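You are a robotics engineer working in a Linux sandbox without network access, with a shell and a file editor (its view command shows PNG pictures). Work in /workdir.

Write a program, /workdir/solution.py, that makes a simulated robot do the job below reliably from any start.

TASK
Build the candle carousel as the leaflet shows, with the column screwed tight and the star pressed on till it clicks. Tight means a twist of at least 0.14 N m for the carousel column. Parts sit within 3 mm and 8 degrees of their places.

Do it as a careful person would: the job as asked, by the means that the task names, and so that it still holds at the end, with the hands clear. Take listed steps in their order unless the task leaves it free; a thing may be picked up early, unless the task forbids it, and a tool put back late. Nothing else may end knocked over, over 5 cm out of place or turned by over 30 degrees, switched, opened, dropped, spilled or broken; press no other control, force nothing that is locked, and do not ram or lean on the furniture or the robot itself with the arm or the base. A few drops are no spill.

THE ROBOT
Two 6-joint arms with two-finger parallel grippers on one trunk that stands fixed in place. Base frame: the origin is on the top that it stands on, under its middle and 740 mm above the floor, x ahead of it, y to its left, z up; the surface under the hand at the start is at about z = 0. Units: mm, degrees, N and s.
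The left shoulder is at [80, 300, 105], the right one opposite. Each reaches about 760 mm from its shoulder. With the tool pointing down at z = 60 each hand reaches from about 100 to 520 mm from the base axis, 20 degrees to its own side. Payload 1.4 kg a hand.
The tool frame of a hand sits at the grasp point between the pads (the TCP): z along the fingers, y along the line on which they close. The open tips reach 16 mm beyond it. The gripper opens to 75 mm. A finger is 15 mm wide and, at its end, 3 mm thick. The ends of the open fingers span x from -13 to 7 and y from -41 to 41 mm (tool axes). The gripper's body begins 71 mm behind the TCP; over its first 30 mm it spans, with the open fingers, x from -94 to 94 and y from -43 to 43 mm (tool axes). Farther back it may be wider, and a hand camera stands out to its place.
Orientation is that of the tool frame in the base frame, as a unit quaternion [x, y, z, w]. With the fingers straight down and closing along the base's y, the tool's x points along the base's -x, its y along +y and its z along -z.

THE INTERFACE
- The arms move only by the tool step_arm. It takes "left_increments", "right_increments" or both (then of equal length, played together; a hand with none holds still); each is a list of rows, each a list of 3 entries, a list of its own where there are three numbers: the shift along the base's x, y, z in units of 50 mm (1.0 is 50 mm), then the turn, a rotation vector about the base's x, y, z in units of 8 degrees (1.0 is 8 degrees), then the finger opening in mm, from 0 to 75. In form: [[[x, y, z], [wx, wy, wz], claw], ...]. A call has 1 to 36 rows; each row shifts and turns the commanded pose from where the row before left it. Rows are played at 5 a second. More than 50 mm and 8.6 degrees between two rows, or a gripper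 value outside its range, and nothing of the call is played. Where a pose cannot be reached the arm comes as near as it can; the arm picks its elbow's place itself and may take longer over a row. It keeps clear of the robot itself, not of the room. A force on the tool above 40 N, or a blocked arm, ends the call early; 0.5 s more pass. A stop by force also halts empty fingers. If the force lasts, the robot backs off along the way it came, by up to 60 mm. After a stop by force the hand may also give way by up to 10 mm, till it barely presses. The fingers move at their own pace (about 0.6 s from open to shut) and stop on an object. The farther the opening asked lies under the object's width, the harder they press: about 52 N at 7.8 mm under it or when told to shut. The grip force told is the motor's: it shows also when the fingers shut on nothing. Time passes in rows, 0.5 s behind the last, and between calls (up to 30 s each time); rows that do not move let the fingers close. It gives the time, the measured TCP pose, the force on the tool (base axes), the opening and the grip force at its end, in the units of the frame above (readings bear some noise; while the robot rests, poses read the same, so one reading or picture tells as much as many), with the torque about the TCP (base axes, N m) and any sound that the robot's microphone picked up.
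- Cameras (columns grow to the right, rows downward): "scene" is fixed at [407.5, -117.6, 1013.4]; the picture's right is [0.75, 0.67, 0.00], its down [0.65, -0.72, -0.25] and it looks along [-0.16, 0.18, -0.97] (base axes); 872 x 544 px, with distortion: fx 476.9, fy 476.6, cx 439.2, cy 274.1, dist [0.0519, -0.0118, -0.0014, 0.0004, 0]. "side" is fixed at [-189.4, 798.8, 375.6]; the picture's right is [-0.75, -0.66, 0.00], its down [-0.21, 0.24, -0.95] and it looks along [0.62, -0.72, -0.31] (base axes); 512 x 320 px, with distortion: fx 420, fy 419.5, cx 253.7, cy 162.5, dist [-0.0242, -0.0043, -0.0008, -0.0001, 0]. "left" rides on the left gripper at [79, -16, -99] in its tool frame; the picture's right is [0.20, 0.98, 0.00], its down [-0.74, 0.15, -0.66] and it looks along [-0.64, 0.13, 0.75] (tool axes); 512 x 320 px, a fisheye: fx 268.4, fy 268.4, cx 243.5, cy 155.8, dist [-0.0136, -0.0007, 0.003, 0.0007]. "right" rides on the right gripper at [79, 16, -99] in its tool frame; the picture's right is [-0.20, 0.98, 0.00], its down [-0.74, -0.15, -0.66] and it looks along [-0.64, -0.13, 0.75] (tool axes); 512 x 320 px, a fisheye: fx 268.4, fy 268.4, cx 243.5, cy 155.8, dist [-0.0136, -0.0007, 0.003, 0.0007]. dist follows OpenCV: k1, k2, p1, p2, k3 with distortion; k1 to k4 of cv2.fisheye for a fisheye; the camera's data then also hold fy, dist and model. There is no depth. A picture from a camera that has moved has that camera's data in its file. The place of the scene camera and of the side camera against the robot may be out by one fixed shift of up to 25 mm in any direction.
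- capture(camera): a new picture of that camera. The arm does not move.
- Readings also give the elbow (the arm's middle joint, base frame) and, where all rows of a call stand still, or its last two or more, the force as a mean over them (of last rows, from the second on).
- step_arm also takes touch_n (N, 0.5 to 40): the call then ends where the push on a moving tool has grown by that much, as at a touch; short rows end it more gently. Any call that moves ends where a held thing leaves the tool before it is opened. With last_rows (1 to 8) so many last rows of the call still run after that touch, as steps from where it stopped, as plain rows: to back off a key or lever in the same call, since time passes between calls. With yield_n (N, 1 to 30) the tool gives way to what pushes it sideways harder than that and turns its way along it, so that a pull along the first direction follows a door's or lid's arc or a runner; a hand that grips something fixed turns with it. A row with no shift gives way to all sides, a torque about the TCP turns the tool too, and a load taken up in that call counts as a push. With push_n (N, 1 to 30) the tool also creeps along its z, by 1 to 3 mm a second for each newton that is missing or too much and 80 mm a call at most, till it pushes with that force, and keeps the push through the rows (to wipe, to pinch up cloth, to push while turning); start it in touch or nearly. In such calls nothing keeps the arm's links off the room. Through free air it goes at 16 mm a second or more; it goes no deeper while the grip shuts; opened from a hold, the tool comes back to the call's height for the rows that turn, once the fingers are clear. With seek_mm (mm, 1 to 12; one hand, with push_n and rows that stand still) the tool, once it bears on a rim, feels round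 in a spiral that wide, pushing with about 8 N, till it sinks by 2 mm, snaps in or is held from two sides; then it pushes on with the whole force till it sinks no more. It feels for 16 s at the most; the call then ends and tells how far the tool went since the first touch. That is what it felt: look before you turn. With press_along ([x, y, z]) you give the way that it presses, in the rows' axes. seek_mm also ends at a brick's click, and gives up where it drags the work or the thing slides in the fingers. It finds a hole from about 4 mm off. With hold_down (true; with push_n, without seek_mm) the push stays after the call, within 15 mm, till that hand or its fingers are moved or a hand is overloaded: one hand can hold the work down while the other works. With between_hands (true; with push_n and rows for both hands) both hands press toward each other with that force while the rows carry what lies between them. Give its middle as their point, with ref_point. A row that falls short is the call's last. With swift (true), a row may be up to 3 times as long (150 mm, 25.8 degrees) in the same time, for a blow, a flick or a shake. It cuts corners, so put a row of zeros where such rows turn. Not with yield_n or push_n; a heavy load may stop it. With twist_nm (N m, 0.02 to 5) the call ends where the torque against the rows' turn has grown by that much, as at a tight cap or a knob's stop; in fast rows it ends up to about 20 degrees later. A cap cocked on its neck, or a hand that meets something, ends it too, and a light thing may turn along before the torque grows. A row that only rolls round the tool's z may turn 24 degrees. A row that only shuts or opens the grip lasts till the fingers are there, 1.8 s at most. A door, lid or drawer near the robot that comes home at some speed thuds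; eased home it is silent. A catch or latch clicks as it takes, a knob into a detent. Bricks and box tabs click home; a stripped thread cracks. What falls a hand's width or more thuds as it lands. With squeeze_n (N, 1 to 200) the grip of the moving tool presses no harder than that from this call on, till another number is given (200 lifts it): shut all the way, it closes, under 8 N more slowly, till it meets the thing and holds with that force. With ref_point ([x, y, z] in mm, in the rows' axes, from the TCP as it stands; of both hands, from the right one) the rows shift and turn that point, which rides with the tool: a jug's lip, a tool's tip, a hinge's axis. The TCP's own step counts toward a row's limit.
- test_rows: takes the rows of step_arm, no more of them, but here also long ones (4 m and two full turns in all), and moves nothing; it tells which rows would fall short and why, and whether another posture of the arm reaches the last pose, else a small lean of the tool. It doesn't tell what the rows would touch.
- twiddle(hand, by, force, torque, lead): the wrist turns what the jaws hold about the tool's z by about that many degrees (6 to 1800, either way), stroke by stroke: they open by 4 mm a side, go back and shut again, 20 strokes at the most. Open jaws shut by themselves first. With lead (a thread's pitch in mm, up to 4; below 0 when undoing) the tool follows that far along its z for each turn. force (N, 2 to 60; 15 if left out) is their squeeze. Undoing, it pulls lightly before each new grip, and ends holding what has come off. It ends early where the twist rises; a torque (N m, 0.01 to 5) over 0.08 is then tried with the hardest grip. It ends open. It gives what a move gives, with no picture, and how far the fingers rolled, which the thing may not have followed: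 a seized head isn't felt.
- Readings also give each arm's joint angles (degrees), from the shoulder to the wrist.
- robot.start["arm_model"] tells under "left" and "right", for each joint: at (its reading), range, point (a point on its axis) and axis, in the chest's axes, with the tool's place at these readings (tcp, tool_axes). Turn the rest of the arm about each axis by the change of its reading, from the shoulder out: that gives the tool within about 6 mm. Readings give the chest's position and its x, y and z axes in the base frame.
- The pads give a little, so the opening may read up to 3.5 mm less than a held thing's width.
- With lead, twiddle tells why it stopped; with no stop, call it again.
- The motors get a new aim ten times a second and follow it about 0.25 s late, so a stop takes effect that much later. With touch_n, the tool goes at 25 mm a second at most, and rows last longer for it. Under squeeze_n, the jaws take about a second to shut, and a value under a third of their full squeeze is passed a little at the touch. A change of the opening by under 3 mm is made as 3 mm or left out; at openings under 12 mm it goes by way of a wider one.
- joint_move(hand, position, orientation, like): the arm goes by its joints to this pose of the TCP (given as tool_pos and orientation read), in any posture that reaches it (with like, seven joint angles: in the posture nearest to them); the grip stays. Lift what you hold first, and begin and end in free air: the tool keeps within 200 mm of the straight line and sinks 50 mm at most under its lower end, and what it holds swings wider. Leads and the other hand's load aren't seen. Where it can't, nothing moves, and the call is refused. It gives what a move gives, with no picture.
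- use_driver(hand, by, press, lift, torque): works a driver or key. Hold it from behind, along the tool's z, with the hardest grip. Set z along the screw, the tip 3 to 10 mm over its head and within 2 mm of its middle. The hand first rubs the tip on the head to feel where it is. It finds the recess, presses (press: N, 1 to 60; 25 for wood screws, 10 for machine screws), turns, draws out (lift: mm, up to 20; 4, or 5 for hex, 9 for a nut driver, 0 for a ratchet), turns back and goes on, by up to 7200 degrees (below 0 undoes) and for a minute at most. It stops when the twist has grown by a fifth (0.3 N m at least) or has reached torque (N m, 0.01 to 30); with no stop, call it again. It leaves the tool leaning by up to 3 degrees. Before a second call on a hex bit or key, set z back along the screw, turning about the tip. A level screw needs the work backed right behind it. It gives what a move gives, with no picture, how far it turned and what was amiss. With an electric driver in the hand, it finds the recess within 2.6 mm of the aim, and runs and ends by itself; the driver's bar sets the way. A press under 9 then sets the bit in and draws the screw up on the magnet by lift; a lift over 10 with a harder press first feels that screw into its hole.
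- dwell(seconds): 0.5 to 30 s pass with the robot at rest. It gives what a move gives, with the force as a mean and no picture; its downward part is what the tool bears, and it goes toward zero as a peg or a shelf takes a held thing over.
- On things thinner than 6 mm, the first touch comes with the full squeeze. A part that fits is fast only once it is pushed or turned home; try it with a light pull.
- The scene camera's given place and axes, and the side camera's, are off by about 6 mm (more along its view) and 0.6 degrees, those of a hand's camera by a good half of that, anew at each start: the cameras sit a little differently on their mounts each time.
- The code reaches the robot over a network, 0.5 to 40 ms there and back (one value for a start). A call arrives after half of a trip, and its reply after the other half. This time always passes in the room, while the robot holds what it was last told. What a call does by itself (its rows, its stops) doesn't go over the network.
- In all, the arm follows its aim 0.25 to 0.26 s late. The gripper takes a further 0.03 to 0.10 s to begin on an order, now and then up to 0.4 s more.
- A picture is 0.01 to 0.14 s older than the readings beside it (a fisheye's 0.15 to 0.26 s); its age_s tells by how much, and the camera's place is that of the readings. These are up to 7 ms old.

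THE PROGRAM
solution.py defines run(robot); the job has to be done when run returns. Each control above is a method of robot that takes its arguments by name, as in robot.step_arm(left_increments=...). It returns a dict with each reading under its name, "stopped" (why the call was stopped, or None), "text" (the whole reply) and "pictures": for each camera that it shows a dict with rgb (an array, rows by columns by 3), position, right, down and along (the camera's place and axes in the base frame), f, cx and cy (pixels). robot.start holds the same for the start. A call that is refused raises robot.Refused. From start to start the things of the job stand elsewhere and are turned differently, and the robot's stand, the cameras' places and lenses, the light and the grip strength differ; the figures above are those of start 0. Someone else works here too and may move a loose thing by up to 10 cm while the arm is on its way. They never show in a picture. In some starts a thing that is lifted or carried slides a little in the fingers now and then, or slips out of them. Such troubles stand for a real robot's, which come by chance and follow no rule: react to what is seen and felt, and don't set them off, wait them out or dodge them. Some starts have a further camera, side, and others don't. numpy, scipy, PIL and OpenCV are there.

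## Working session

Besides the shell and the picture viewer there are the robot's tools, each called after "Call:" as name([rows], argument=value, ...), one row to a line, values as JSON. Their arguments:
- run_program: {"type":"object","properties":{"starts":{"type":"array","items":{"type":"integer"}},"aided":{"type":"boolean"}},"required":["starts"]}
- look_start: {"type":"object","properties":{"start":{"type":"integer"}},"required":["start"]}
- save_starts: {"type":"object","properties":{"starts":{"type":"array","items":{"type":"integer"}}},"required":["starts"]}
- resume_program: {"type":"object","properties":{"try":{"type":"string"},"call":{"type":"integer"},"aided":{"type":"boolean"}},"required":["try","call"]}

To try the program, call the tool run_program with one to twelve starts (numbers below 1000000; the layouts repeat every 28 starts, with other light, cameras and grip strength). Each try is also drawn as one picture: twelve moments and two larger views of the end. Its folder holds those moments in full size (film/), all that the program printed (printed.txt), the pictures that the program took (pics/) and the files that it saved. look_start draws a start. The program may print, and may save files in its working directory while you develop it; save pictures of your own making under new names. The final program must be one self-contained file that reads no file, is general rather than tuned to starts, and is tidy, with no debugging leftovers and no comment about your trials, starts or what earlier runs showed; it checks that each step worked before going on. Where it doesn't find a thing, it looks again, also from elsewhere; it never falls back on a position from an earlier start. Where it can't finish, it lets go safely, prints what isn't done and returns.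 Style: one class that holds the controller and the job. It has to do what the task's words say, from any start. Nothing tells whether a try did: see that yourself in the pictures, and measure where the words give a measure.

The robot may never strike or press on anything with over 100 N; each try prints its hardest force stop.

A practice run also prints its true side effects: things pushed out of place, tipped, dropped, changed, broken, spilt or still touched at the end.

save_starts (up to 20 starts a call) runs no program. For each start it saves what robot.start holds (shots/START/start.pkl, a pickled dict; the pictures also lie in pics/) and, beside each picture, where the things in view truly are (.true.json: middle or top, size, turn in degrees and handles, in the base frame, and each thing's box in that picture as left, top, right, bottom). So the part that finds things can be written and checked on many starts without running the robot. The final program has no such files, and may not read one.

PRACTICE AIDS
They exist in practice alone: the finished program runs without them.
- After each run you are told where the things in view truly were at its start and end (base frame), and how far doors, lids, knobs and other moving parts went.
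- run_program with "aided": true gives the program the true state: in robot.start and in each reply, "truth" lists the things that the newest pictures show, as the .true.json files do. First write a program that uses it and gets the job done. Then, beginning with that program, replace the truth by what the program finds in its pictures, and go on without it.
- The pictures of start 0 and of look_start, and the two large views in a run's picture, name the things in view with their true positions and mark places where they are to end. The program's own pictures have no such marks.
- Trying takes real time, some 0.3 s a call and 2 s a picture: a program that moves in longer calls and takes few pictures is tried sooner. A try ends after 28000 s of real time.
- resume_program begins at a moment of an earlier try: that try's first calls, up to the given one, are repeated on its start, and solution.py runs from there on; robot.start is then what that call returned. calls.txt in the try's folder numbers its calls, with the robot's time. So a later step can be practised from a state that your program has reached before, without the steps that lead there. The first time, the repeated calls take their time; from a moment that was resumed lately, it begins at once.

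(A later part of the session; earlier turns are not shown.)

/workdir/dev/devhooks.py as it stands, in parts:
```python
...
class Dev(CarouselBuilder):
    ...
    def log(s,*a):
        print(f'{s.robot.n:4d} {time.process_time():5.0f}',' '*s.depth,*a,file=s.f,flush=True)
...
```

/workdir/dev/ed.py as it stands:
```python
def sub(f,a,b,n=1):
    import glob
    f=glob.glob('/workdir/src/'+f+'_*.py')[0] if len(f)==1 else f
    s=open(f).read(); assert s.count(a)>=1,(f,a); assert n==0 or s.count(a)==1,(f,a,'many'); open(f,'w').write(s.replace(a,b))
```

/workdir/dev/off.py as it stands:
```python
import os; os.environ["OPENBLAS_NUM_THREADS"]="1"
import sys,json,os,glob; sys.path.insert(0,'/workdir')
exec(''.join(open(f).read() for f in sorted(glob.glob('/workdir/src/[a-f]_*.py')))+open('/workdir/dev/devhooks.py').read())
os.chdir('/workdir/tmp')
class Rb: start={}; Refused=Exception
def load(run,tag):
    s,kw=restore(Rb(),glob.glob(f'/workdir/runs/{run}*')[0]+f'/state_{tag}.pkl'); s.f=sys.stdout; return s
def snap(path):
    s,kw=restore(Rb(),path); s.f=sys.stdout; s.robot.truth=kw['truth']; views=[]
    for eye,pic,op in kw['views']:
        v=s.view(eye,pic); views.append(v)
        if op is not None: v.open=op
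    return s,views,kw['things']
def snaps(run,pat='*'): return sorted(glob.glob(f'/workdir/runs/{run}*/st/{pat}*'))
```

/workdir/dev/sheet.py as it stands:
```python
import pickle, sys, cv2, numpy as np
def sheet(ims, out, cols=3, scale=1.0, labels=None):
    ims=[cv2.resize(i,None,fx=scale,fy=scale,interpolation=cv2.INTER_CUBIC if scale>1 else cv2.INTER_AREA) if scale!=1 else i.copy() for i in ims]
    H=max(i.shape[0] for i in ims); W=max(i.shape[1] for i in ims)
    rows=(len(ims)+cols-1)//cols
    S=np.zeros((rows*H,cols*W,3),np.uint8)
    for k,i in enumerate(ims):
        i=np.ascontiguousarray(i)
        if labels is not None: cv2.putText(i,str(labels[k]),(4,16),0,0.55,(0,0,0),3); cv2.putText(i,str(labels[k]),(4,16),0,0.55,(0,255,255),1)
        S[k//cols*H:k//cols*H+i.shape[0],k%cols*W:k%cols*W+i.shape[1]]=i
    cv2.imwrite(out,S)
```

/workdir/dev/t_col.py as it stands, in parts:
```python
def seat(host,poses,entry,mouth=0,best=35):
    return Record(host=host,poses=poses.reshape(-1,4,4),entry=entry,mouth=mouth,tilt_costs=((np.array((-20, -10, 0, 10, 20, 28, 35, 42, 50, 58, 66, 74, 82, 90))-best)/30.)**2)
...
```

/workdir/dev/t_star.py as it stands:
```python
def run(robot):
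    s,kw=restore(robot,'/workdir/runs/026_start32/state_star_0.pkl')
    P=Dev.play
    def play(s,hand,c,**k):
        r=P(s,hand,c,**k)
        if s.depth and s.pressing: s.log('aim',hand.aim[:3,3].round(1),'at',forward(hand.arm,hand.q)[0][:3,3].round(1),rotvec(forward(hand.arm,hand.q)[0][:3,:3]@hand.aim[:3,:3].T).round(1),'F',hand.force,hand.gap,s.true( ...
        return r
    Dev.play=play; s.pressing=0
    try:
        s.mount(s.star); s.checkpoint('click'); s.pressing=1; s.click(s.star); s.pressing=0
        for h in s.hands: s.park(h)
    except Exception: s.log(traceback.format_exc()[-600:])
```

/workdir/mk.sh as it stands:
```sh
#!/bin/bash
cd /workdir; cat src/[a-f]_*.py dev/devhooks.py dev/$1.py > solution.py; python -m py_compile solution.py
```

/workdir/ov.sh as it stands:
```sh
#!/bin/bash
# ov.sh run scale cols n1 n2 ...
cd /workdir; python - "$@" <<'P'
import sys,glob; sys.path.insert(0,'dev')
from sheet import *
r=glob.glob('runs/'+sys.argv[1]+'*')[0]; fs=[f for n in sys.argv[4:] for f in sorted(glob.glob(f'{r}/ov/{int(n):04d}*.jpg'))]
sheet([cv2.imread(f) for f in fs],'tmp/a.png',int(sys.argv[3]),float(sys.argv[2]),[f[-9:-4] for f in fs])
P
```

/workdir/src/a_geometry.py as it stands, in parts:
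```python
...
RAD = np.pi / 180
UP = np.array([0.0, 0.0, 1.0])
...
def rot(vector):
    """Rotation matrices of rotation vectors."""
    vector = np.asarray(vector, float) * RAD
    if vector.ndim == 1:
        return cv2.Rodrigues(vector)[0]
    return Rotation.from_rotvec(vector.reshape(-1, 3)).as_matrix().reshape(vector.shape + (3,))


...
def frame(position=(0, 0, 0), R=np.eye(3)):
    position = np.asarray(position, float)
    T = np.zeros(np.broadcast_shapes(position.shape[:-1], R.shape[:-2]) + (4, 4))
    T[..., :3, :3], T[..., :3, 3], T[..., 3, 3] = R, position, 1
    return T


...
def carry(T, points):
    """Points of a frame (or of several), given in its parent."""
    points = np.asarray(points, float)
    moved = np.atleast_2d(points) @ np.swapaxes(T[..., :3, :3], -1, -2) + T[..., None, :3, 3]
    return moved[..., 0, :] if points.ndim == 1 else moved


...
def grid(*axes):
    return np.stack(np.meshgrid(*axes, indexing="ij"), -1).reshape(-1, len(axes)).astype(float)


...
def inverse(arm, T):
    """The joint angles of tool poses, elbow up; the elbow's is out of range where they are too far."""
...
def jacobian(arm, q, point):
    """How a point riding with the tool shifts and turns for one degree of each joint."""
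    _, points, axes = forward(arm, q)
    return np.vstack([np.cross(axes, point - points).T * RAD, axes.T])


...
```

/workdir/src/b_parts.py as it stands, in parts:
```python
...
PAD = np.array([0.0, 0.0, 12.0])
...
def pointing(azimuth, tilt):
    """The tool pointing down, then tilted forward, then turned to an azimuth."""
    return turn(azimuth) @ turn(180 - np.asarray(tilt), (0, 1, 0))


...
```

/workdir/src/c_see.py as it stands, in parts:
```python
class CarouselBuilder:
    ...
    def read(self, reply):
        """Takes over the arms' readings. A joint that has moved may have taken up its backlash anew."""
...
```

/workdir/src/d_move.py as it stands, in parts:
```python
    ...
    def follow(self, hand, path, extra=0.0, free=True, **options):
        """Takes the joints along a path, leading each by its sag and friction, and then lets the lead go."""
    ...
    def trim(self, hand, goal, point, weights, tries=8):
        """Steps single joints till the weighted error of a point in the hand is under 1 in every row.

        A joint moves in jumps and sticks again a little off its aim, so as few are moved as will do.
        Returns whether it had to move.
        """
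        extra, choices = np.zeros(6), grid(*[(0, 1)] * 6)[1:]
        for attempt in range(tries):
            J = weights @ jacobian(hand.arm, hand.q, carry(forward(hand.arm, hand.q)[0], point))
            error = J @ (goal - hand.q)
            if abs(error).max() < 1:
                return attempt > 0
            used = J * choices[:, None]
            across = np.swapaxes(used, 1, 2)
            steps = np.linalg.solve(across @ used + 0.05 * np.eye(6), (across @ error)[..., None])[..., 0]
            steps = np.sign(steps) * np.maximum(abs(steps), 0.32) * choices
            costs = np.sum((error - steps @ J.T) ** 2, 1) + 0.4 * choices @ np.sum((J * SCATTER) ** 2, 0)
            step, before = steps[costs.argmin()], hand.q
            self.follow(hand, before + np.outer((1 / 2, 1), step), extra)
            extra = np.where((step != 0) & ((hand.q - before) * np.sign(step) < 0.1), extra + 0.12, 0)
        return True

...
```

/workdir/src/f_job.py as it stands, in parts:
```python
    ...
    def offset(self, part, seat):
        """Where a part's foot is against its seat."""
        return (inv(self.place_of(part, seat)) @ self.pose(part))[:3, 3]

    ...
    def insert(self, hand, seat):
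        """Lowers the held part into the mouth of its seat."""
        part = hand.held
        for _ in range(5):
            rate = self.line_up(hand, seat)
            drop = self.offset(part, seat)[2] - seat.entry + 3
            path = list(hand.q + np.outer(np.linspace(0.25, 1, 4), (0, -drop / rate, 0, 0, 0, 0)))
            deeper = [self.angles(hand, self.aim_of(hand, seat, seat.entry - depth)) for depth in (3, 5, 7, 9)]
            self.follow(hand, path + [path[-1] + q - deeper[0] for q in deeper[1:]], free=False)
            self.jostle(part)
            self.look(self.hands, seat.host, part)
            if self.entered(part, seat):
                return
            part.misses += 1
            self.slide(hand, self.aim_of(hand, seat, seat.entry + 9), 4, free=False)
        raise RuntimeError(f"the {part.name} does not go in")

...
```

Call:
resume_program(try="026_start32", call=547, aided=true)

```text
start 32: the program ran to its end; ended at 1124 s after 126 calls; force stops 0; side effects: chime star is still touched; picture: runs/029_start32/film.png
truly, at the start (base frame, mm): carousel dish middle [330.0, 1.0, 21.0], turned -90.0 degrees; short red candle middle [262.0, 317.0, 51.0], turned -90.0 degrees; short red candle middle [262.0, 273.0, 51.0], turned -90.0 degrees; short red candle middle [261.0, 229.0, 51.0], turned -90.0 degrees; short red candle middle [261.0, 185.0, 51.0], turned -90.0 degrees; bell yoke middle [293.0, -137.0, 23.0], turned 171.0 degrees; chime bell middle [189.0, -14.0, 20.0], turned 27.0 degrees; chime bell middle [312.0, -394.0, 20.0], turned 174.0 degrees; carousel collar middle [370.0, 261.0, 19.0], turned -180.0 degrees; vane wheel middle [441.0, -266.0, 20.0], turned 29.0 degrees; carousel column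 middle [419.0, -145.0, 97.0], turned -90.0 degrees; top star middle [361.0, 338.0, 15.0], turned 41.0 degrees; candle rack middle [262.0, 251.0, 18.0], turned -90.0 degrees; carousel leaflet middle [588.0, 200.0, 133.0], turned -90.0 degrees; blue prep board middle [330.0, 1.0, 4.0], turned -90.0 degrees
truly, at the end (base frame, mm): carousel dish middle [331.0, 0.0, 21.0], turned -91.0 degrees; short red candle middle [288.0, 45.0, 54.0], turned -168.0 degrees; short red candle middle [376.0, 43.0, 54.0], turned -47.0 degrees; short red candle middle [286.0, -43.0, 54.0], turned -122.0 degrees; short red candle middle [374.0, -45.0, 54.0], turned -107.0 degrees; bell yoke middle [331.0, 0.0, 137.0], turned 175.0 degrees; chime bell middle [282.0, 4.0, 141.0], turned 38.0 degrees; chime bell middle [382.0, -4.0, 141.0], turned -143.0 degrees; carousel collar middle [332.0, 0.0, 153.0], turned 165.0 degrees; vane wheel middle [331.0, 1.0, 176.0], turned 89.0 degrees; carousel column middle [331.0, 0.0, 111.0], turned -73.0 degrees; top star middle [330.0, -1.0, 236.0], turned -3.0 degrees; blue prep board middle [330.0, 1.0, 4.0], turned -90.0 degrees; candle rack middle [261.0, 251.0, 18.0], turned -90.0 degrees; carousel leaflet middle [588.0, 200.0, 133.0], turned -90.0 degrees
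```

```bash
cd /workdir; cat runs/029_start32/log.txt | sed 's/\.0\([] ,]\)/\1/g; s/  */ /g' | cut -c1-220
```

```text
 547 1 > mount star
 547 1 > find star
 550 2 look mat:0.72/128 sur 2
 550 5 hunt star left True [0.56 0.25 0.55 0.51 0.26] [359. 339. 15.] yaw 42 tilt 98 TRUE ([361, 338, 15], 41, 100)
 550 5 plan star left tilt 82 stop None
 550 5 > pick left hand star
 553 6 recover star True [0.61 0.61 0.61] 153 moved [-1.1 0.1 -0.3] [-0.9 -1.1 -0.7]
 553 6 look star:0.60/153 sur 4
 555 6 look star:0.58/180 candle 3:0.24/7 sur 3
 557 6 trim [-0.4 0.9 -2.7 0.1 -0.1 0.1] -> [ 0.4 -0.5 0.2 -0.1 -0.4 0.1] 1
 558 6 look star:0.48/189 sur 1
 559 6 grip star gap 17.2 pad in part [-0. -0.3 0.7]
 559 6 > lift left hand
 561 7 look star:0.47/78 sur 2
 561 7 > come_over left hand
 563 7 look star:0.60/81 sur 2
 566 8 look dish:0.46/16 column:0.57/69 candle 3:0.25/8 collar:0.29/7 sur 2
 566 8 offset [-0.1 -0. -0.3] rot [-0.1 0.1 0. ] F [('column', [331, 0, 111], -73, 0)]
 567 8 > insert left hand
 569 9 look column:0.51/71 star:0.61/189 candle 3:0.16/7 sur 5
 569 9 offset [-1.7 -1.5 18.5] rot [ 0.2 0.3 -0.2] F [-0.3 -1.4 -0.3] [('star', [330, -1, 237], -5, 1)]
 571 9 trim [-1.8 3.9 -2.4 -0.5 -0.9 0.1] -> [-0.9 0.5 -0.1 -0.6 0.2 -0.6] 2
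 573 9 look column:0.53/45 star:0.62/182 candle 3:0.16/7 sur 3
 573 9 offset [-0.4 1.3 12. ] rot [ 0.6 -1. 1.6] F [0.6 0.1 0.4] [('star', [331, 1, 231], -3, 2)]
 574 9 trim [-1.7 -1.2 0.2 -0.8 0. -0.6] -> [-0.7 -0.9 0.3 -0.7 -0. -0.5] 1
 576 10 look column:0.55/45 star:0.60/181 candle 3:0.20/7 sur 3
 576 10 offset [-1. 1. 12.1] rot [ 0.4 -1. 1.1] F [-0.7 0.5 -0.3] [('star', [330, 1, 230], -3, 2)]
 576 10 trim [-1. -0.7 0.1 -0.6 0. -0.4] -> 0
 579 11 look column:0.45/35 star:0.59/153 candle 3:0.20/8 sur 3
 579 11 offset [ 0.7 -0.9 4.1] rot [-0.3 -1.1 0. ] F [-2. 1.5 -0.1] [('star', [331, -1, 223], -4, 2)]
 582 11 look column:0.58/54 star:0.60/189 candle 3:0.16/7 sur 2
 582 11 offset [-0.7 -1. 15.4] rot [-0. -0.4 -0.7] F [1.1 0.1 0.9] [('star', [330, -1, 234], -5, 1)]
 587 11 trim [-2.2 2.9 -1.2 -0.3 -0.4 0.3] -> [ 0.1 0.7 -0.2 -1. 0.3 0.2] 5
 589 12 look column:0.60/56 star:0.65/191 candle 3:0.16/7 sur 1
 589 12 offset [-1.1 0.5 12.9] rot [ 0.9 -1.4 -0.6] F [ 2.2 -0.4 -0.6] [('star', [329, 0, 231], -4, 2)]
 599 12 trim [-0.6 0.3 -0.2 -1. 0.3 0.3] -> [ 0.2 0.3 -0. -1.1 0.3 0.2] 10
 601 13 look column:0.59/54 star:0.66/190 candle 3:0.16/7 sur 1
 601 13 offset [-1.5 0.5 12.5] rot [ 1.1 -1.4 -0.7] F [ 0.6 0.1 -1. ] [('star', [329, 0, 231], -4, 2)]
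 604 13 trim [ 0.1 0.2 -0. -1.1 0.3 0.3] -> [-0.1 0.9 -0.4 -1. -0. 0.2] 3
 606 13 look column:0.60/56 star:0.65/191 candle 3:0.12/7 collar:0.36/30 sur 1
 606 13 offset [-1.6 0.1 13.6] rot [ 0.9 -0.9 -0.7] F [2.8 0.7 1.7] [('star', [329, 0, 232], -4, 2)]
 616 14 trim [-0.1 1. -0.5 -1. -0. 0.3] -> [ 1.1 -0.1 0.3 -1.3 -0.3 0.3] 10
 618 14 look column:0.52/46 star:0.63/184 candle 3:0.16/7 sur 0
 618 14 offset [-2.2 0.5 11.4] rot [ 1.4 -0.5 -0.7] F [ 0.4 0.2 -0.6] [('star', [329, 0, 230], -4, 2)]
 626 14 trim [ 1.7 -0.1 0.4 -1.4 -0.3 0.3] -> [ 0.5 0.2 0.2 -1. 0.1 0.6] 8
 628 15 look column:0.50/46 star:0.61/184 candle 3:0.12/7 sur 1
 628 15 offset [-2.1 -0. 11.8] rot [ 0.9 -1.2 -1.8] F [1.2 0.8 1.1] [('star', [328, 0, 230], -5, 2)]
 638 15 trim [ 1.1 1. 0.2 -1. 0.2 0.7] -> [-0.4 0.4 0.1 -0.9 -0.4 0.5] 10
 640 16 look column:0.49/46 star:0.62/183 candle 3:0.13/7 collar:0.38/34 sur 2
 640 16 offset [-1.7 -0. 11.6] rot [ 0.9 -0.3 -1.5] F [ 0.8 -0.6 1.3] [('star', [329, -1, 230], -5, 2)]
 640 16 trim [ 0.7 1. 0.3 -1. -0.5 0.6] -> 0
 643 17 look column:0.39/36 star:0.61/152 candle 3:0.12/7 sur 2
 643 17 offset [ 0.6 -1.5 4.4] rot [ 0.9 -0.7 -2.1] F [-0.6 1.3 0.9] [('star', [331, -2, 223], -5, 2)]
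 646 18 look column:0.48/47 star:0.61/182 candle 3:0.16/7 sur 2
 646 18 offset [-1.3 -0.4 14.1] rot [ 0.2 0.1 -0.3] F [-1. 0.6 -0.6] [('star', [330, -1, 233], -3, 1)]
 647 18 trim [-1.3 3.5 -0.7 -0.5 -0.8 0.1] -> [-0.3 0.8 0. -0.3 -0.2 0.7] 1
 649 19 look column:0.50/48 star:0.60/180 candle 3:0.13/7 sur 1
 649 19 offset [-1.4 1.8 12.5] rot [ 0.1 -0.7 -1.7] F [ 0.1 0.5 -0.7] [('star', [330, 2, 231], -5, 1)]
 649 19 trim [-0.7 0.5 -0.1 -0.4 -0.2 0.7] -> 0
 652 20 look column:0.43/36 star:0.65/152 candle 3:0.13/7 sur 1
 652 20 offset [ 1. -0. 4.] rot [-0.2 -0.4 -2.3] F [ 0. -0.1 0. ] [('star', [332, 0, 222], -5, 1)]
 655 20 look column:0.51/47 star:0.61/187 candle 3:0.13/7 sur 1
 655 20 offset [-1.3 0.2 14.8] rot [ 0.2 0.1 -0.3] F [ 0.5 -0.4 0.4] [('star', [330, 0, 233], -3, 1)]
 657 21 trim [-1. -0.6 -1. -0.5 -0.8 0.1] -> [ 0.3 -0.5 0.1 -0.6 0. 0.5] 2
 659 21 look column:0.52/46 star:0.63/170 candle 3:0.13/7 sur 1
 659 21 offset [-1.5 -0.1 11.7] rot [ 0.3 -1. -1.3] F [ 1.2 -0.4 1.1] [('star', [329, 0, 230], -4, 2)]
 659 21 trim [ 0.3 -0.6 0.3 -0.5 0. 0.5] -> 0
 662 22 look column:0.43/36 star:0.61/151 candle 3:0.13/8 sur 2
 662 22 offset [ 1.1 -1.4 4.8] rot [ 0.3 -1.1 -1.5] F [1.7 0.4 0.2] [('star', [332, -2, 223], -4, 2)]
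 665 23 look column:0.55/48 star:0.59/183 candle 3:0.20/8 sur 7
 665 23 offset [-1.5 -1.5 15.8] rot [ 0. 0.5 -0.6] F [ 1.6 -1.2 0.9] [('star', [330, -2, 235], -3, 1)]
 667 23 trim [ 0.5 3.9 -1.4 -0.4 -1. 0.2] -> [ 0.6 -0.3 0.4 -0.6 -0.5 0.6] 2
 669 24 look column:0.55/47 star:0.65/174 candle 3:0.12/8 sur 1
 669 24 offset [ 0.3 1.5 11.9] rot [ 0.2 -0.7 -1.6] F [-1.5 1.2 -1.6] [('star', [331, 1, 230], -4, 1)]
 669 24 trim [-0.8 -0.6 0.2 -0.5 -0.2 0.6] -> 0
 672 24 look column:0.48/38 star:0.62/152 candle 3:0.16/8 sur 1
 672 24 offset [ 2.3 -0.7 5.7] rot [-0.5 -0.8 -2.1] F [0.6 0.5 1.9] [('star', [333, -1, 224], -4, 1)]
 673 24 !! RuntimeError('the star does not go in')
 673 24 k (most recent call last):
 File "solution.py", line 1858, in run
 s.mount(s.star); s.checkpoint('click'); s.pressing=1; s.click(s.star); s.pressing=0
 ~~~~~~~^^^^^^^^
 File "solution.py", line 1815, in g
 try: return f(s,*a,**k)
 ~^^^^^^^^^^
 File "solution.py", line 1669, in mount
 self.insert(hand, seat)
 ~~~~~~~~~~~^^^^^^^^^^^^
 File "solution.py", line 1815, in g
 try: return f(s,*a,**k)
 ~^^^^^^^^^^
 File "solution.py", line 1491, in insert
 raise RuntimeError(f"the {part.name} does not go in")
RuntimeError: the star does not go in
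```

```bash
cd /workdir && ./ov.sh 029_start32 0.65 2 575 576 578 579
```

```text
(no output)
```

View /workdir/tmp/a.png

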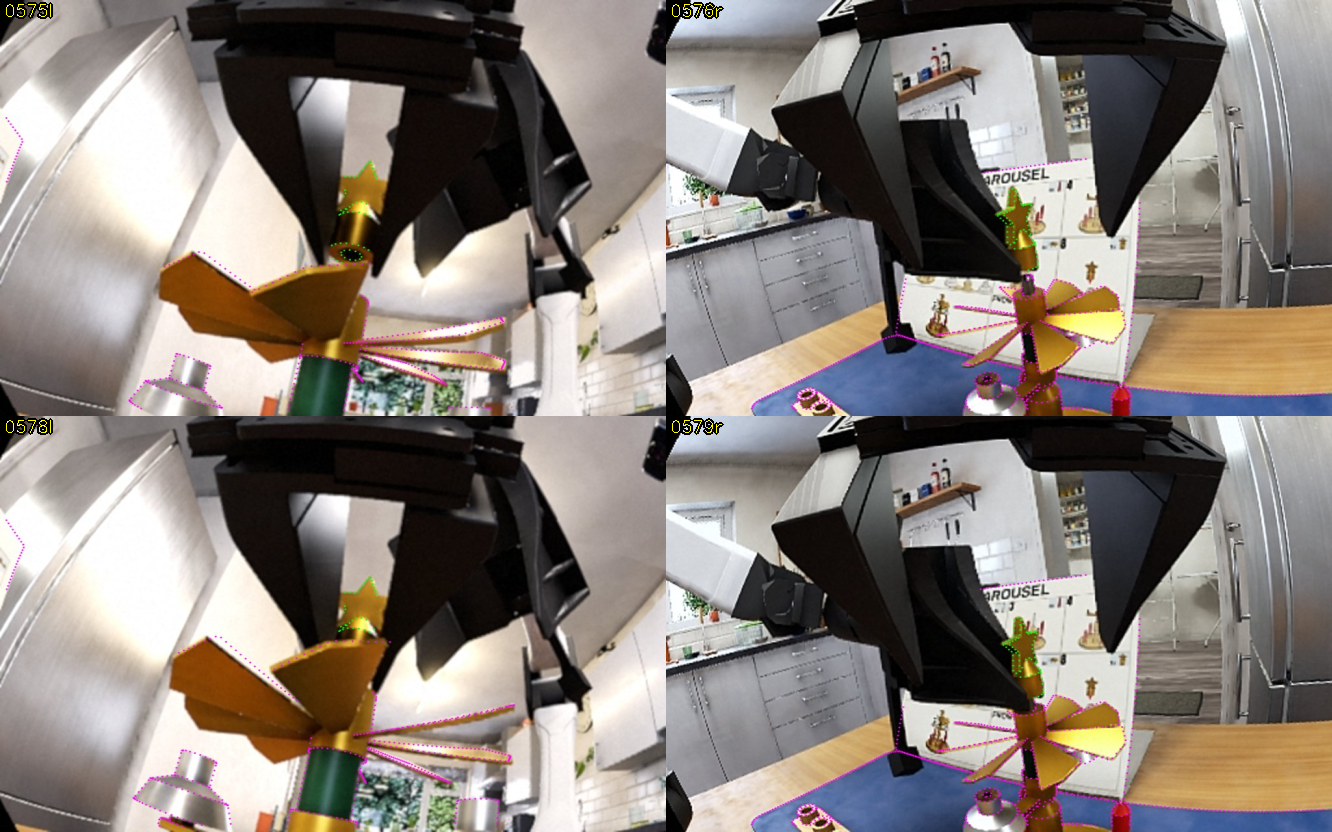

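```bash
cd /workdir && grep -E '^(577|641|650|660|670) ' runs/029_start32/moves.txt | sed 's/  */ /g' | cut -c1-200
python - <<'E'
exec(open('dev/ed.py').read())
sub('f','''            self.follow(hand, path + [path[-1] + q - deeper[0] for q in deeper[1:]], free=False)
''','''            tare = hand.force
            self.follow(hand, path + [path[-1] + q - deeper[0] for q in deeper[1:]], free=False)
            for _ in range(6):
                if self.offset(part, seat)[2] < seat.entry - 4 or (hand.force - tare)[2] > 9:
                    break
                self.play(hand, inverse(hand.arm, frame(-4 * UP) @ hand.aim[None]))
''')
sub('d','''        extra, choices = np.zeros(6), grid(*[(0, 1)] * 6)[1:]''','''        extra, choices = np.zeros(6), grid(*[(0, 1)] * 6)[1:]''')
sub('d','''            step, before = steps[costs.argmin()], hand.q
''','''            if abs(error[:3]).max() < 1 and costs.min() > error @ error:
                return attempt > 0
            step, before = steps[costs.argmin()], hand.q
''')
sub('dev/t_star.py',"if s.depth and s.pressing:","if s.depth and (s.pressing or len(c)==1):")
E
./mk.sh t_star
```

```text
577 l 7 want [ 0. 1.93 1. -1.51 0. 0. ] miss [ 0.01 -0.32 -0.29 -0.97 -0.78 -0.06] b [ 0.12 -0.05 0.4 0.34 0.5 -0.33] f [0.52 0.63 0.64 0.84 0.52 0.41] ex 0.0
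641 l 7 want [ 0. 1.86 1. -1.52 0. 0. ] miss [ 0.04 -0.49 -0.18 -0.92 -0.41 -0.01] b [ 0.29 0.05 0.44 0.34 0.67 -0.39] f [0.53 0.68 0.64 0.65 0.46 0.45] ex 0.0
650 l 7 want [ 0. 2.04 0.99 -1.53 0. 0. ] miss [ 0.02 -0.37 -0.44 -0.54 -0.53 0.13] b [ 0.36 0.08 0.47 0.22 0.71 -0.41] f [0.54 0.68 0.64 0.65 0.46 0.45] ex 0.0
660 l 7 want [ 0. 1.9 0.99 -1.53 0. 0. ] miss [ 0.13 -0.55 -0.29 -0.77 -0.16 0.23] b [ 0.36 0.08 0.48 0.58 0.69 -0.72] f [0.54 0.68 0.64 0.66 0.46 0.45] ex 0.0
670 l 7 want [ 0. 1.95 0.98 -1.54 0. 0. ] miss [ 0.08 -0.45 -0.33 -1.27 -0.48 0.51] b [ 0.39 0.09 0.48 0.54 0.75 -0.68] f [0.54 0.68 0.64 0.64 0.46 0.45] ex 0.0
```

Call:
resume_program(try="026_start32", call=547, aided=true)

```text
start 32: the program ran to its end; ended at 1099 s after 104 calls; force stops 0; side effects: none; picture: runs/030_start32/film.png
truly, at the start (base frame, mm): carousel dish middle [330.0, 1.0, 21.0], turned -90.0 degrees; short red candle middle [262.0, 317.0, 51.0], turned -90.0 degrees; short red candle middle [262.0, 273.0, 51.0], turned -90.0 degrees; short red candle middle [261.0, 229.0, 51.0], turned -90.0 degrees; short red candle middle [261.0, 185.0, 51.0], turned -90.0 degrees; bell yoke middle [293.0, -137.0, 23.0], turned 171.0 degrees; chime bell middle [189.0, -14.0, 20.0], turned 27.0 degrees; chime bell middle [312.0, -394.0, 20.0], turned 174.0 degrees; carousel collar middle [370.0, 261.0, 19.0], turned -180.0 degrees; vane wheel middle [441.0, -266.0, 20.0], turned 29.0 degrees; carousel column middle [419.0, -145.0, 97.0], turned -90.0 degrees; top star middle [361.0, 338.0, 15.0], turned 41.0 degrees; candle rack middle [262.0, 251.0, 18.0], turned -90.0 degrees; carousel leaflet middle [588.0, 200.0, 133.0], turned -90.0 degrees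; blue prep board middle [330.0, 1.0, 4.0], turned -90.0 degrees
truly, at the end (base frame, mm): carousel dish middle [332.0, 0.0, 21.0], turned -91.0 degrees; short red candle middle [289.0, 45.0, 54.0], turned -168.0 degrees; short red candle middle [376.0, 43.0, 54.0], turned -47.0 degrees; short red candle middle [286.0, -42.0, 54.0], turned -123.0 degrees; short red candle middle [374.0, -45.0, 54.0], turned -107.0 degrees; bell yoke middle [332.0, 0.0, 137.0], turned 175.0 degrees; chime bell middle [282.0, 4.0, 141.0], turned 38.0 degrees; chime bell middle [382.0, -4.0, 141.0], turned -143.0 degrees; carousel collar middle [332.0, 0.0, 153.0], turned 165.0 degrees; vane wheel middle [332.0, 1.0, 176.0], turned 90.0 degrees; carousel column middle [332.0, 0.0, 111.0], turned -73.0 degrees; top star middle [332.0, 0.0, 216.0], turned -32.0 degrees; candle rack middle [261.0, 251.0, 18.0], turned -90.0 degrees; carousel leaflet middle [588.0, 200.0, 133.0], turned -90.0 degrees
```

```bash
cd /workdir; sed -n '/> insert/,$p' runs/030_start32/log.txt | sed 's/\.0\([] ,]\)/\1/g; s/  */ /g' | cut -c1-200
```

```text
 567 9 > insert left hand
 569 10 look column:0.49/75 star:0.59/188 candle 3:0.16/8 sur 4
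 569 10 offset [-2.4 0.3 18.4] rot [ 0.3 0.4 -0.4] F [-0.8 1.1 -0.1] [('star', [329, 0, 237], -4, 1)]
 570 10 trim [-0.7 1.4 -2.4 -0.6 -1. 0.1] -> [ 0. 0.3 -0.3 -1. -0.6 0.2] 1
 572 11 look column:0.62/61 star:0.63/187 candle 3:0.17/8 sur 2
 572 11 offset [-1.5 0.7 12.9] rot [ 1.1 0.1 -0.6] F [ 0.8 -0.3 1.3] [('star', [330, 0, 232], -4, 2)]
 580 11 trim [ 0. -0. -0.2 -1.1 -0.8 0.2] -> [-0.1 0.4 -0.1 -1.2 -0.2 0.3] 8
 582 12 look column:0.58/61 star:0.63/188 candle 3:0.19/8 sur 1
 582 12 offset [-0.8 0.7 12.6] rot [ 1.3 -0.6 -0.6] F [-0.9 0.2 -1.4] [('star', [330, 0, 231], -5, 2)]
 584 12 trim [-0.7 -0.1 -0.1 -1.3 -0.3 0.3] -> [-0.1 0.4 -0.1 -1.2 -0.4 0.3] 2
 586 13 look column:0.58/61 star:0.66/188 candle 3:0.13/8 sur 1
 586 13 offset [-1.1 0.5 12.8] rot [ 1.3 -0.5 -0.8] F [ 0.5 -0.7 0.4] [('star', [330, 0, 231], -5, 2)]
 586 13 trim [-0.3 0.2 -0.2 -1.3 -0.3 0.3] -> 0
 588 13 aim [340. 4.3 193.3] at [339.3 3.7 200.3] [-0.5 -1.1 -0.3] F [0.3 2.4 3.7] 17.2 [('star', [332, -2, 223], -5, 3)] ([331, 0, 21], -91, 0)
 589 13 aim [339.9 4.3 189.3] at [339.2 3.4 200.2] [-0.8 -1.5 -0.3] F [0.7 3. 3.8] 17.2 [('star', [331, -2, 223], -5, 4)] ([331, 0, 21], -91, 0)
 590 13 aim [339.9 4.3 185.3] at [339.4 3.4 200. ] [-1.1 -2.2 -0.4] F [-1. 3.7 4.9] 17.2 [('star', [331, -3, 223], -6, 5)] ([331, 0, 21], -91, 0)
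 591 13 aim [339.9 4.3 181.3] at [339.5 3.2 200. ] [-1.6 -3. -0.6] F [-0.8 2.2 6.3] 17.2 [('star', [330, -3, 223], -6, 7)] ([331, 0, 21], -91, 0)
 592 13 aim [339.9 4.3 177.3] at [339.8 2.9 199.4] [-2.1 -3.8 -0.8] F [-2. 2.7 5.8] 17.2 [('star', [330, -5, 222], -7, 10)] ([331, 0, 21], -91, 0)
 593 13 aim [339.8 4.2 173.3] at [338.8 2.6 197.5] [-2.3 -4.1 -1.2] F [-2.9 3. 5.2] 17.2 [('star', [329, -6, 220], -8, 14)] ([331, 0, 21], -91, 0)
 595 14 look column:0.42/36 star:0.30/135 candle 3:0.16/8 sur 7 AMISS star
 595 14 offset [ 0.1 -2.6 2.2] rot [-0.9 -3.8 -2.3] F [-2.9 3. 5.2] [('star', [329, -6, 220], -8, 14)]
 595 15 recover star True [0.57 0.57 0.57] 140 moved [-0.1 0.6 0.1] [10.7 -1.3 -0.5]
 595 15 > lower left hand
 598 16 look column:0.50/36 star:0.59/109 candle 3:0.30/8 sur 6
 598 16 offset [-0. -0.7 2. ] rot [ 0.4 -1. -0.3] F [-2.1 1.1 1.3] [('star', [330, -1, 221], -5, 3)]
 598 16 > release left hand column
 602 17 look column:0.45/37 star:0.44/202 candle 3:0.22/8 sur 6
 602 17 offset [ 0.3 -0. -0.6] rot [ 0.9 -0.7 -1.6] F [('star', [331, 0, 216], -7, 0)]
 602 17 CHECKPOINT click call 602
 602 17 > click star
 603 17 aim [239.3 347.1 302.3] at [238.1 347.5 300.5] [0. 0.2 0.1] F [ 0.6 -1.2 0. ] 34.4 [('star', [331, 0, 216], -7, 0)] ([331, 0, 21], -91, 0)
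 604 17 aim [338.2 -8.6 269.3] at [338. -8. 266.5] [-0.3 0.5 -0.3] F [1. 1.5 1.8] 15.2 [('star', [331, 0, 216], -7, 0)] ([331, 0, 21], -91, 0)
 605 17 look star:0.59/176 sur 1
 605 17 offset [ 0.3 0. -0.6] rot [ 1. -0.9 -2.7] F [('star', [331, 0, 216], -7, 0)]
 606 17 aim [336. -6.3 257.1] at [334.5 -4.1 255.3] [-0.2 0.4 0.1] F [-1.6 -1.3 -0.9] 15.2 [('star', [331, 0, 216], -7, 0)] ([331, 0, 21], -91, 0)
 606 17 trim [-1.1 1.7 -4.1 0.1 0.1 -0.2] -> [ 0.5 -0.3 -0.3 0.3 -0. -0.1] 1
 607 17 look star:0.48/232 wheel:0.38/106 column:0.19/8 sur 2
 607 17 offset [ 0.3 0.1 -0.9] rot [ 1.2 -0.9 -2.9] F [('star', [331, 0, 216], -7, 0)]
 607 17 trim [ 0.4 -0.4 -0.5 0.3 -0. -0.2] -> 0
 608 17 aim [336. -6.3 254.1] at [334.8 -4. 255.4] [-0.1 0.1 -0. ] F [1.3 0.8 1.2] 15.2 [('star', [331, 0, 216], -7, 0)] ([331, 0, 21], -91, 0)
 609 17 aim [336. -6.3 251.1] at [334.4 -4.7 251. ] [-0.2 0.4 -0.1] F [0.2 1.4 2. ] 15.2 [('star', [331, 0, 216], -7, 0)] ([331, 0, 21], -91, 0)
 610 17 aim [336. -6.3 248.1] at [334.1 -4.2 248.6] [-0.1 0.2 0. ] F [ 2.1 -0.2 2.2] 15.2 [('star', [331, 0, 216], -7, 0)] ([331, 0, 21], -91, 0)
 611 17 aim [336. -6.3 245.1] at [334. -4.2 247.7] [0. 0. 0.] F [ 0.6 -0.1 2.1] 15.2 [('star', [331, 0, 216], -7, 0)] ([331, 0, 21], -91, 0)
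 612 17 aim [336. -6.3 242.1] at [333.8 -4.5 244.4] [-0. 0.1 -0. ] F [ 1. -0.4 1.3] 15.2 [('star', [331, 0, 216], -7, 0)] ([331, 0, 21], -91, 0)
 613 18 aim [336. -6.3 239.1] at [334.2 -4.3 243.9] [ 0.2 -0.3 -0. ] F [ 0. -1.7 2.6] 15.2 [('star', [331, 0, 216], -7, 0)] ([331, 0, 21], -91, 0)
 614 18 aim [336. -6.3 236.1] at [334.7 -4.3 243.4] [ 0.5 -0.9 -0.1] F [ 0.6 -0.5 2.5] 15.2 [('star', [331, 0, 216], -8, 0)] ([331, 0, 21], -91, 0)
 615 18 aim [336. -6.3 233.1] at [335. -4.1 243.3] [ 0.8 -1.2 -0.1] F [-0.3 0.9 1.6] 15.2 [('star', [332, 0, 216], -8, 0)] ([331, 0, 21], -91, 0)
 616 18 aim [336. -6.3 230.1] at [335.4 -3.7 243.4] [ 1.1 -1.8 -0. ] F [0.1 0.8 3.6] 15.2 [('star', [332, 0, 216], -9, 1)] ([331, 0, 21], -91, 0)
 617 18 aim [336.5 -5.6 227.1] at [336.6 -3. 243.4] [ 1.4 -2.3 -0.1] F [0.2 0.7 3.6] 15.2 [('star', [332, 1, 217], -10, 3)] ([331, 0, 21], -91, 0)
 618 18 aim [337.1 -5. 224.1] at [337.1 -2. 243.4] [ 1.9 -3. 0. ] F [-1. -0.1 4.6] 15.2 [('star', [333, 1, 217], -12, 4)] ([331, 0, 21], -91, 0)
 619 18 aim [337.2 -4.7 221.1] at [337.4 -0.9 243.8] [ 2.3 -3.7 0.1] F [ 0.2 -0.4 6.8] 15.2 [('star', [333, 1, 217], -13, 6)] ([331, 0, 21], -91, 0)
 620 18 aim [337.8 -4.4 218.1] at [338. -0.9 243.8] [ 2.5 -4.1 0.1] F [-1.4 -0.6 4.8] 15.2 [('star', [333, 1, 217], -14, 6)] ([331, 0, 21], -91, 0)
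 621 18 aim [337.8 -4.2 215.1] at [338.8 0.1 244. ] [ 2.9 -4.6 0.2] F [-1. -0.3 4.7] 15.2 [('star', [334, 2, 217], -15, 8)] ([331, 0, 21], -91, 0)
 622 18 aim [338. -3.9 212.1] at [339.1 0.1 243.9] [ 3.2 -5.2 0.1] F [-0.4 -0.4 6.6] 15.2 [('star', [334, 2, 217], -17, 9)] ([331, 0, 21], -91, 0)
 623 18 aim [338.4 -3.6 209.1] at [340.3 1. 243.7] [ 3.6 -5.8 0.2] F [-0.8 -0.7 7.4] 15.2 [('star', [335, 2, 217], -18, 11)] ([331, 0, 21], -91, 0)
 624 18 aim [338.6 -3.4 206.1] at [340.6 1.7 244. ] [ 3.9 -6.4 0.3] F [-1.3 0. 5.1] 15.2 [('star', [335, 2, 217], -19, 11)] ([331, 0, 21], -91, 0)
 625 18 aim [338.7 -3. 203.1] at [340. 2.9 243.8] [ 4.3 -6.8 0.6] F [-1.8 -1. 6.7] 15.2 [('star', [335, 3, 217], -20, 12)] ([331, 0, 21], -91, 0)
 626 18 aim [338.6 -3. 200.1] at [340.8 2.5 243.7] [ 4.6 -7.4 0.5] F [-1.9 -0.8 6.9] 15.2 [('star', [335, 3, 217], -21, 12)] ([331, 0, 21], -91, 0)
 627 18 aim [338.6 -2.8 197.1] at [340.9 2.9 243.6] [ 5. -7.9 0.6] F [-1.4 -0.9 8.7] 15.2 [('star', [335, 3, 217], -21, 13)] ([331, 0, 21], -91, 0)
 628 18 aim [338.6 -2.7 194.1] at [340.9 2.8 243.5] [ 5.3 -8.4 0.6] F [-1.3 -1.4 7.8] 15.2 [('star', [335, 3, 217], -22, 12)] ([331, 0, 21], -91, 0)
 629 18 aim [338.7 -2.7 191.1] at [340. 3.8 243.2] [ 5.6 -8.8 0.8] F [-1.7 -2.3 8.2] 15.2 [('star', [335, 3, 217], -22, 12)] ([331, 0, 21], -91, 0)
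 630 18 aim [338.7 -3. 188.1] at [340.1 3.6 243. ] [ 5.9 -9.3 0.9] F [-2.6 -2.3 9.3] 15.2 [('star', [335, 3, 217], -21, 12)] ([331, 0, 21], -91, 0)
 631 18 aim [338.4 -3.3 185.1] at [340.1 3.7 243. ] [ 6.2 -9.7 1. ] F [-2.6 -2.2 8.7] 15.2 [('star', [335, 3, 217], -21, 12)] ([331, 0, 21], -91, 0)
 632 18 aim [338.1 -3.6 182.1] at [339.8 3.8 242.9] [ 6.5 -10.3 1. ] F [-2.2 -1.9 9.4] 15.2 [('star', [335, 3, 217], -21, 12)] ([331, 0, 21], -91, 0)
 633 18 aim [337.9 -3.8 179.1] at [339.7 3.8 242.9] [ 6.9 -10.9 1. ] F [-3.4 -2.1 9.5] 15.2 [('star', [335, 3, 217], -21, 12)] ([331, 0, 21], -91, 0)
 634 18 aim [337.4 -4. 176.1] at [339.5 4. 242.7] [ 7.4 -11.6 1.2] F [-3.4 -2.7 10.3] 15.2 [('star', [335, 4, 217], -21, 12)] ([331, 0, 21], -91, 0)
 635 18 aim [336.8 -4.4 173.1] at [339.7 3.7 242.7] [ 7.6 -12.1 1.2] F [-2.6 -1.7 10.1] 15.2 [('star', [335, 4, 217], -21, 12)] ([331, 0, 21], -91, 0)
 636 18 aim [336.5 -4.5 170.1] at [339.2 4. 242.7] [ 8. -12.6 1.3] F [-3.1 -2.7 10.7] 15.2 [('star', [335, 4, 217], -21, 12)] ([331, 0, 21], -91, 0)
 637 18 aim [336.1 -5. 167.1] at [338.9 4.1 242.3] [ 8.3 -13.1 1.4] F [-2.2 -1.4 11.4] 15.2 [('star', [334, 4, 217], -21, 12)] ([331, 0, 21], -91, 0)
 638 18 aim [335.9 -5. 164.1] at [338.4 4.8 242. ] [ 8.6 -13.5 1.6] F [-3.4 -3.5 11.2] 15.2 [('star', [334, 4, 217], -21, 12)] ([331, 0, 21], -91, 0)
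 639 18 aim [335.3 -5.7 161.1] at [338.3 4.5 241.8] [ 8.9 -14. 1.6] F [-3. -2.2 11.1] 15.2 [('star', [334, 4, 217], -21, 12)] ([331, 0, 21], -91, 0)
 640 18 aim [334.9 -5.9 158.1] at [338.6 4.2 241.4] [ 9.2 -14.5 1.5] F [-2.4 -2.1 11.5] 15.2 [('star', [334, 4, 217], -21, 12)] ([331, 0, 21], -91, 0)
 641 18 aim [334.7 -6.2 155.1] at [338.5 4.6 240.4] [ 9.5 -14.9 1.5] F [-2.8 -3.1 12.3] 15.2 [('star', [334, 4, 217], -21, 12)] ([331, 0, 21], -91, 0)
 642 18 aim [334.3 -6.7 152.1] at [338.7 4. 239.9] [ 9.8 -15.5 1.5] F [-3. -1.2 13.4] 15.2 [('star', [334, 4, 217], -21, 12)] ([331, 0, 21], -91, 0)
 643 18 aim [333.9 -6.7 149.1] at [339.4 4.8 237.6] [ 9.9 -15.7 1.4] F [-4.4 -2.6 12.6] 15.2 [('star', [334, 4, 217], -21, 12)] ([331, 0, 21], -91, 0)
 644 18 aim [333.1 -7.1 146.1] at [339.3 4.6 237.5] [ 10.3 -16.3 1.4] F [-2.9 -2.7 13.2] 15.2 [('star', [334, 4, 217], -21, 12)] ([331, 0, 21], -91, 0)
 645 18 aim [332.7 -7.5 143.1] at [339.3 4.6 237.3] [ 10.6 -16.8 1.4] F [-3.4 -2.1 12.7] 15.2 [('star', [334, 4, 217], -22, 12)] ([331, 0, 21], -91, 0)
 646 18 aim [332.1 -7.7 140.1] at [339.2 4.5 237.2] [ 11. -17.4 1.4] F [-2.8 -2.5 13. ] 15.2 [('star', [334, 4, 217], -22, 12)] ([331, 0, 21], -91, 0)
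 648 18 aim [336. -6.3 257.1] at [333.8 -3.5 248.9] [-0.2 0.9 0.4] F [ 0.1 0.7 -2.4] 15.2 [('star', [332, 0, 216], -32, 0)] ([332, 0, 21], -91, 0)
 649 18 aim [335. -5.4 266.1] at [333.6 -2.8 266. ] [0. 0.1 0.1] F [-0.6 -0.2 1.2] 15.2 [('star', [332, 0, 216], -32, 0)] ([332, 0, 21], -91, 0)
 650 18 look star:0.52/191 wheel:0.15/8 sur 1
 650 18 offset [ 0.3 0.2 -1.4] rot [ 1.4 -1.4 -5.9] F [('star', [332, 0, 216], -32, 0)]
```

```bash
cd /workdir
cat > tmp/t43.py <<'E'
exec(open('/workdir/dev/off.py').read())
import re
s=load('030_start32','click'); h=s.left
L=[l for l in open('/workdir/runs/030_start32/log.txt') if ' aim ' in l]
def vec(t): return np.array(t.split(),float)
sn,_,_=snap(snaps('030_start32','0607*')[0]); R0=sn.left.aim[:3,:3]
rows=[]
for l in L:
    n=int(l.split()[0])
    if not 608<=n<=646: continue
    a,b,r,F=[vec(x) for x in re.findall(r'\[([-\d. ]+)\]',l)[:4]]
    qc=inverse(h.arm,frame(a,R0)); T=frame(b,rot(r)@R0); qm=inverse(h.arm,T)
    J=jacobian(h.arm,qm,carry(T,(6,0,5)))[:3]/RAD/1000
    rows.append(np.r_[qc-qm,-J.T@F])
    if n%4==0: print(n,(qc-qm).round(1),(-J.T@F).round(2))
rows=np.array(rows)
for j in range(6): print(j,np.polyfit(rows[:,j],rows[:,6+j],1))
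print(h.arm.points,h.arm.axes,h.arm.tool)
for r in (270,330,400):
  for tilt in (10,20,28,35):
    for az in (0,45,90):
        T=frame(h.arm.points[0]*(1,1,0)+(r,0,226))@pointing(az,tilt)@frame(-PAD); q=inverse(h.arm,T)
        print(r,tilt,az,q.round(),(jacobian(h.arm,q,carry(T,PAD))[2]/RAD).round())
E
python tmp/t43.py
```

```text
608 [ 0.   0.6 -0.5 -0.   0.1  0. ] [ 0.62  0.47  0.31  0.03 -0.34  0.02]
612 [-0.1  0.3  0.2 -0.7  0.  -0.3] [ 0.19  0.38  0.45  0.23 -0.21 -0.03]
616 [-0.7 -0.5  3.  -2.7 -2.2 -0.1] [ 0.25  1.44  0.92  0.01 -0.46  0.04]
620 [-1.4 -1.2  5.7 -5.  -5.  -0.2] [-0.59  1.8   1.32  0.18 -0.33 -0.01]
624 [-2.  -1.5  7.7 -6.8 -7.8 -0. ] [-0.39  1.97  1.35  0.09 -0.46  0.02]
628 [ -2.7  -2.3  10.3  -9.5 -10.4  -0.7] [-0.78  2.79  2.23  0.42 -0.71 -0.03]
632 [ -3.3  -2.6  12.2 -12.3 -12.8  -1.7] [-1.18  3.34  2.66  0.45 -0.85 -0.04]
636 [ -3.9  -3.1  14.2 -15.  -15.7  -2.5] [-1.67  3.73  3.02  0.5  -0.97 -0.05]
640 [ -4.3  -3.2  15.6 -17.2 -17.9  -3.1] [-1.3   4.03  3.17  0.42 -1.26 -0.02]
644 [ -4.4  -2.6  15.4 -17.3 -19.9  -2.3] [-1.61  4.58  3.68  0.5  -1.48 -0.03]
0 [0.45 0.32]
1 [-0.99  0.98]
2 [0.18 0.46]
3 [-0.02  0.13]
4 [ 0.05 -0.22]
5 [ 0.01 -0.  ]
[[ 59.8  299.9   64.2 ]
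 [ 79.8  299.89 105.1 ]
 [ 79.81 299.87 369.09]
 [ 19.77 299.89 614.09]
 [-19.76 299.86 688.11]
 [ 19.79 264.56 688.15]] [[ 0.  0. -1.]
 [ 0.  1. -0.]
 [ 0.  1. -0.]
 [ 0.  1. -0.]
 [-1. -0.  0.]
 [ 0.  1.  0.]] [[  1.     0.    -0.    63.78]
 [ -0.    -0.    -1.   133.51]
 [ -0.     1.    -0.   688.16]
 [  0.     0.     0.     1.  ]]
270 10 0 [ 0.  5. 71. 93. 90.  0.] [   0. -250. -225.   -0.    0.   -0.]
270 10 45 [-2.  5. 71. 96. 97. 43.] [   0. -250. -225.   -0.   -8.   -0.]
270 10 90 [ -3.   6.  71. 103. 100.  87.] [   0. -250. -224.    0.  -12.   -0.]
270 20 0 [ 0. -5. 83. 82. 90.  0.] [   0. -250. -272.  -45.    0.   -0.]
270 20 45 [  3.  -2.  79.  89. 105.  46.] [   0. -250. -257.  -31.   14.   -0.]
270 20 90 [  4.   6.  70. 105. 110.  94.] [   0. -249. -221.    3.   20.   -0.]
270 28 0 [  0. -13.  91.  73.  90.   0.] [   0. -250. -308.  -80.    0.   -0.]
270 28 45 [  8.  -7.  85.  83. 112.  49.] [   0. -248. -278.  -50.   34.   -0.]
270 28 90 [  9.   7.  70. 107. 118. 101.] [   0. -246. -213.   14.   44.   -0.]
270 35 0 [  0. -20.  99.  66.  90.   0.] [   0. -250. -338. -109.    0.   -0.]
270 35 45 [ 12. -11.  91.  79. 119.  51.] [   0. -244. -293.  -63.   52.   -0.]
270 35 90 [ 14.   9.  70. 110. 124. 107.] [   0. -242. -202.   28.   64.   -0.]
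330 10 0 [ 0. 21. 52. 97. 90.  0.] [   0. -310. -217.   -0.    0.   -0.]
330 10 45 [ -1.  21.  52. 100.  97.  43.] [   0. -310. -216.   -0.   -8.   -0.]
330 10 90 [ -2.  21.  51. 107. 100.  88.] [   0. -310. -215.    0.  -12.   -0.]
330 20 0 [ 0.  8. 69. 83. 90.  0.] [   0. -310. -271.  -45.    0.   -0.]
330 20 45 [  3.  12.  64.  90. 105.  46.] [   0. -310. -254.  -31.   14.   -0.]
330 20 90 [  3.  22.  51. 109. 110.  94.] [   0. -309. -212.    3.   20.   -0.]
330 28 0 [ 0. -0. 81. 72. 90.  0.] [   0. -310. -311.  -80.    0.   -0.]
330 28 45 [  6.   6.  73.  83. 111.  48.] [   0. -308. -280.  -52.   33.   -0.]
330 28 90 [  8.  23.  50. 111. 118.  99.] [   0. -307. -205.   11.   44.   -0.]
330 35 0 [ 0. -7. 90. 62. 90.  0.] [   0. -310. -344. -109.    0.   -0.]
330 35 45 [  9.   1.  80.  77. 118.  49.] [   0. -306. -299.  -66.   50.   -0.]
330 35 90 [ 11.  24.  50. 114. 124. 104.] [   0. -304. -196.   23.   64.   -0.]
400 10 0 [  0.  45. -90. 111.  90.   0.] [   0. -380. -193. -408.   -0.   -0.]
400 10 45 [ -1.  45. -90. 114.  97.  43.] [   0. -380. -193. -408.    3.   49.]
400 10 90 [ -2.  45. -90. 121. 100.  88.] [   0. -380. -193. -408.    3.   70.]
400 20 0 [ 0. 28. 41. 90. 90.  0.] [   0. -380. -254.  -45.    0.   -0.]
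400 20 45 [  2.  36. -90. 102. 104.  45.] [   0. -380. -225. -458.  -10.   91.]
400 20 90 [  3.  45. -90. 122. 110.  93.] [   0. -380. -192. -407.   -4.   96.]
400 28 0 [ 0. 16. 61. 74. 90.  0.] [   0. -380. -306.  -80.    0.   -0.]
400 28 45 [  5.  24.  49.  88. 111.  46.] [   0. -379. -270.  -53.   33.   -0.]
400 28 90 [  6.  46. -90. 124. 118.  97.] [   0. -378. -187. -401.   -8.  114.]
400 35 0 [ 0.  8. 75. 62. 90.  0.] [   0. -380. -344. -109.    0.   -0.]
400 35 45 [  8.  18.  61.  79. 117.  47.] [   0. -377. -297.  -69.   48.   -0.]
400 35 90 [  9.  47. -90. 126. 124. 101.] [   0. -375. -181. -392.   -8.  127.]
```

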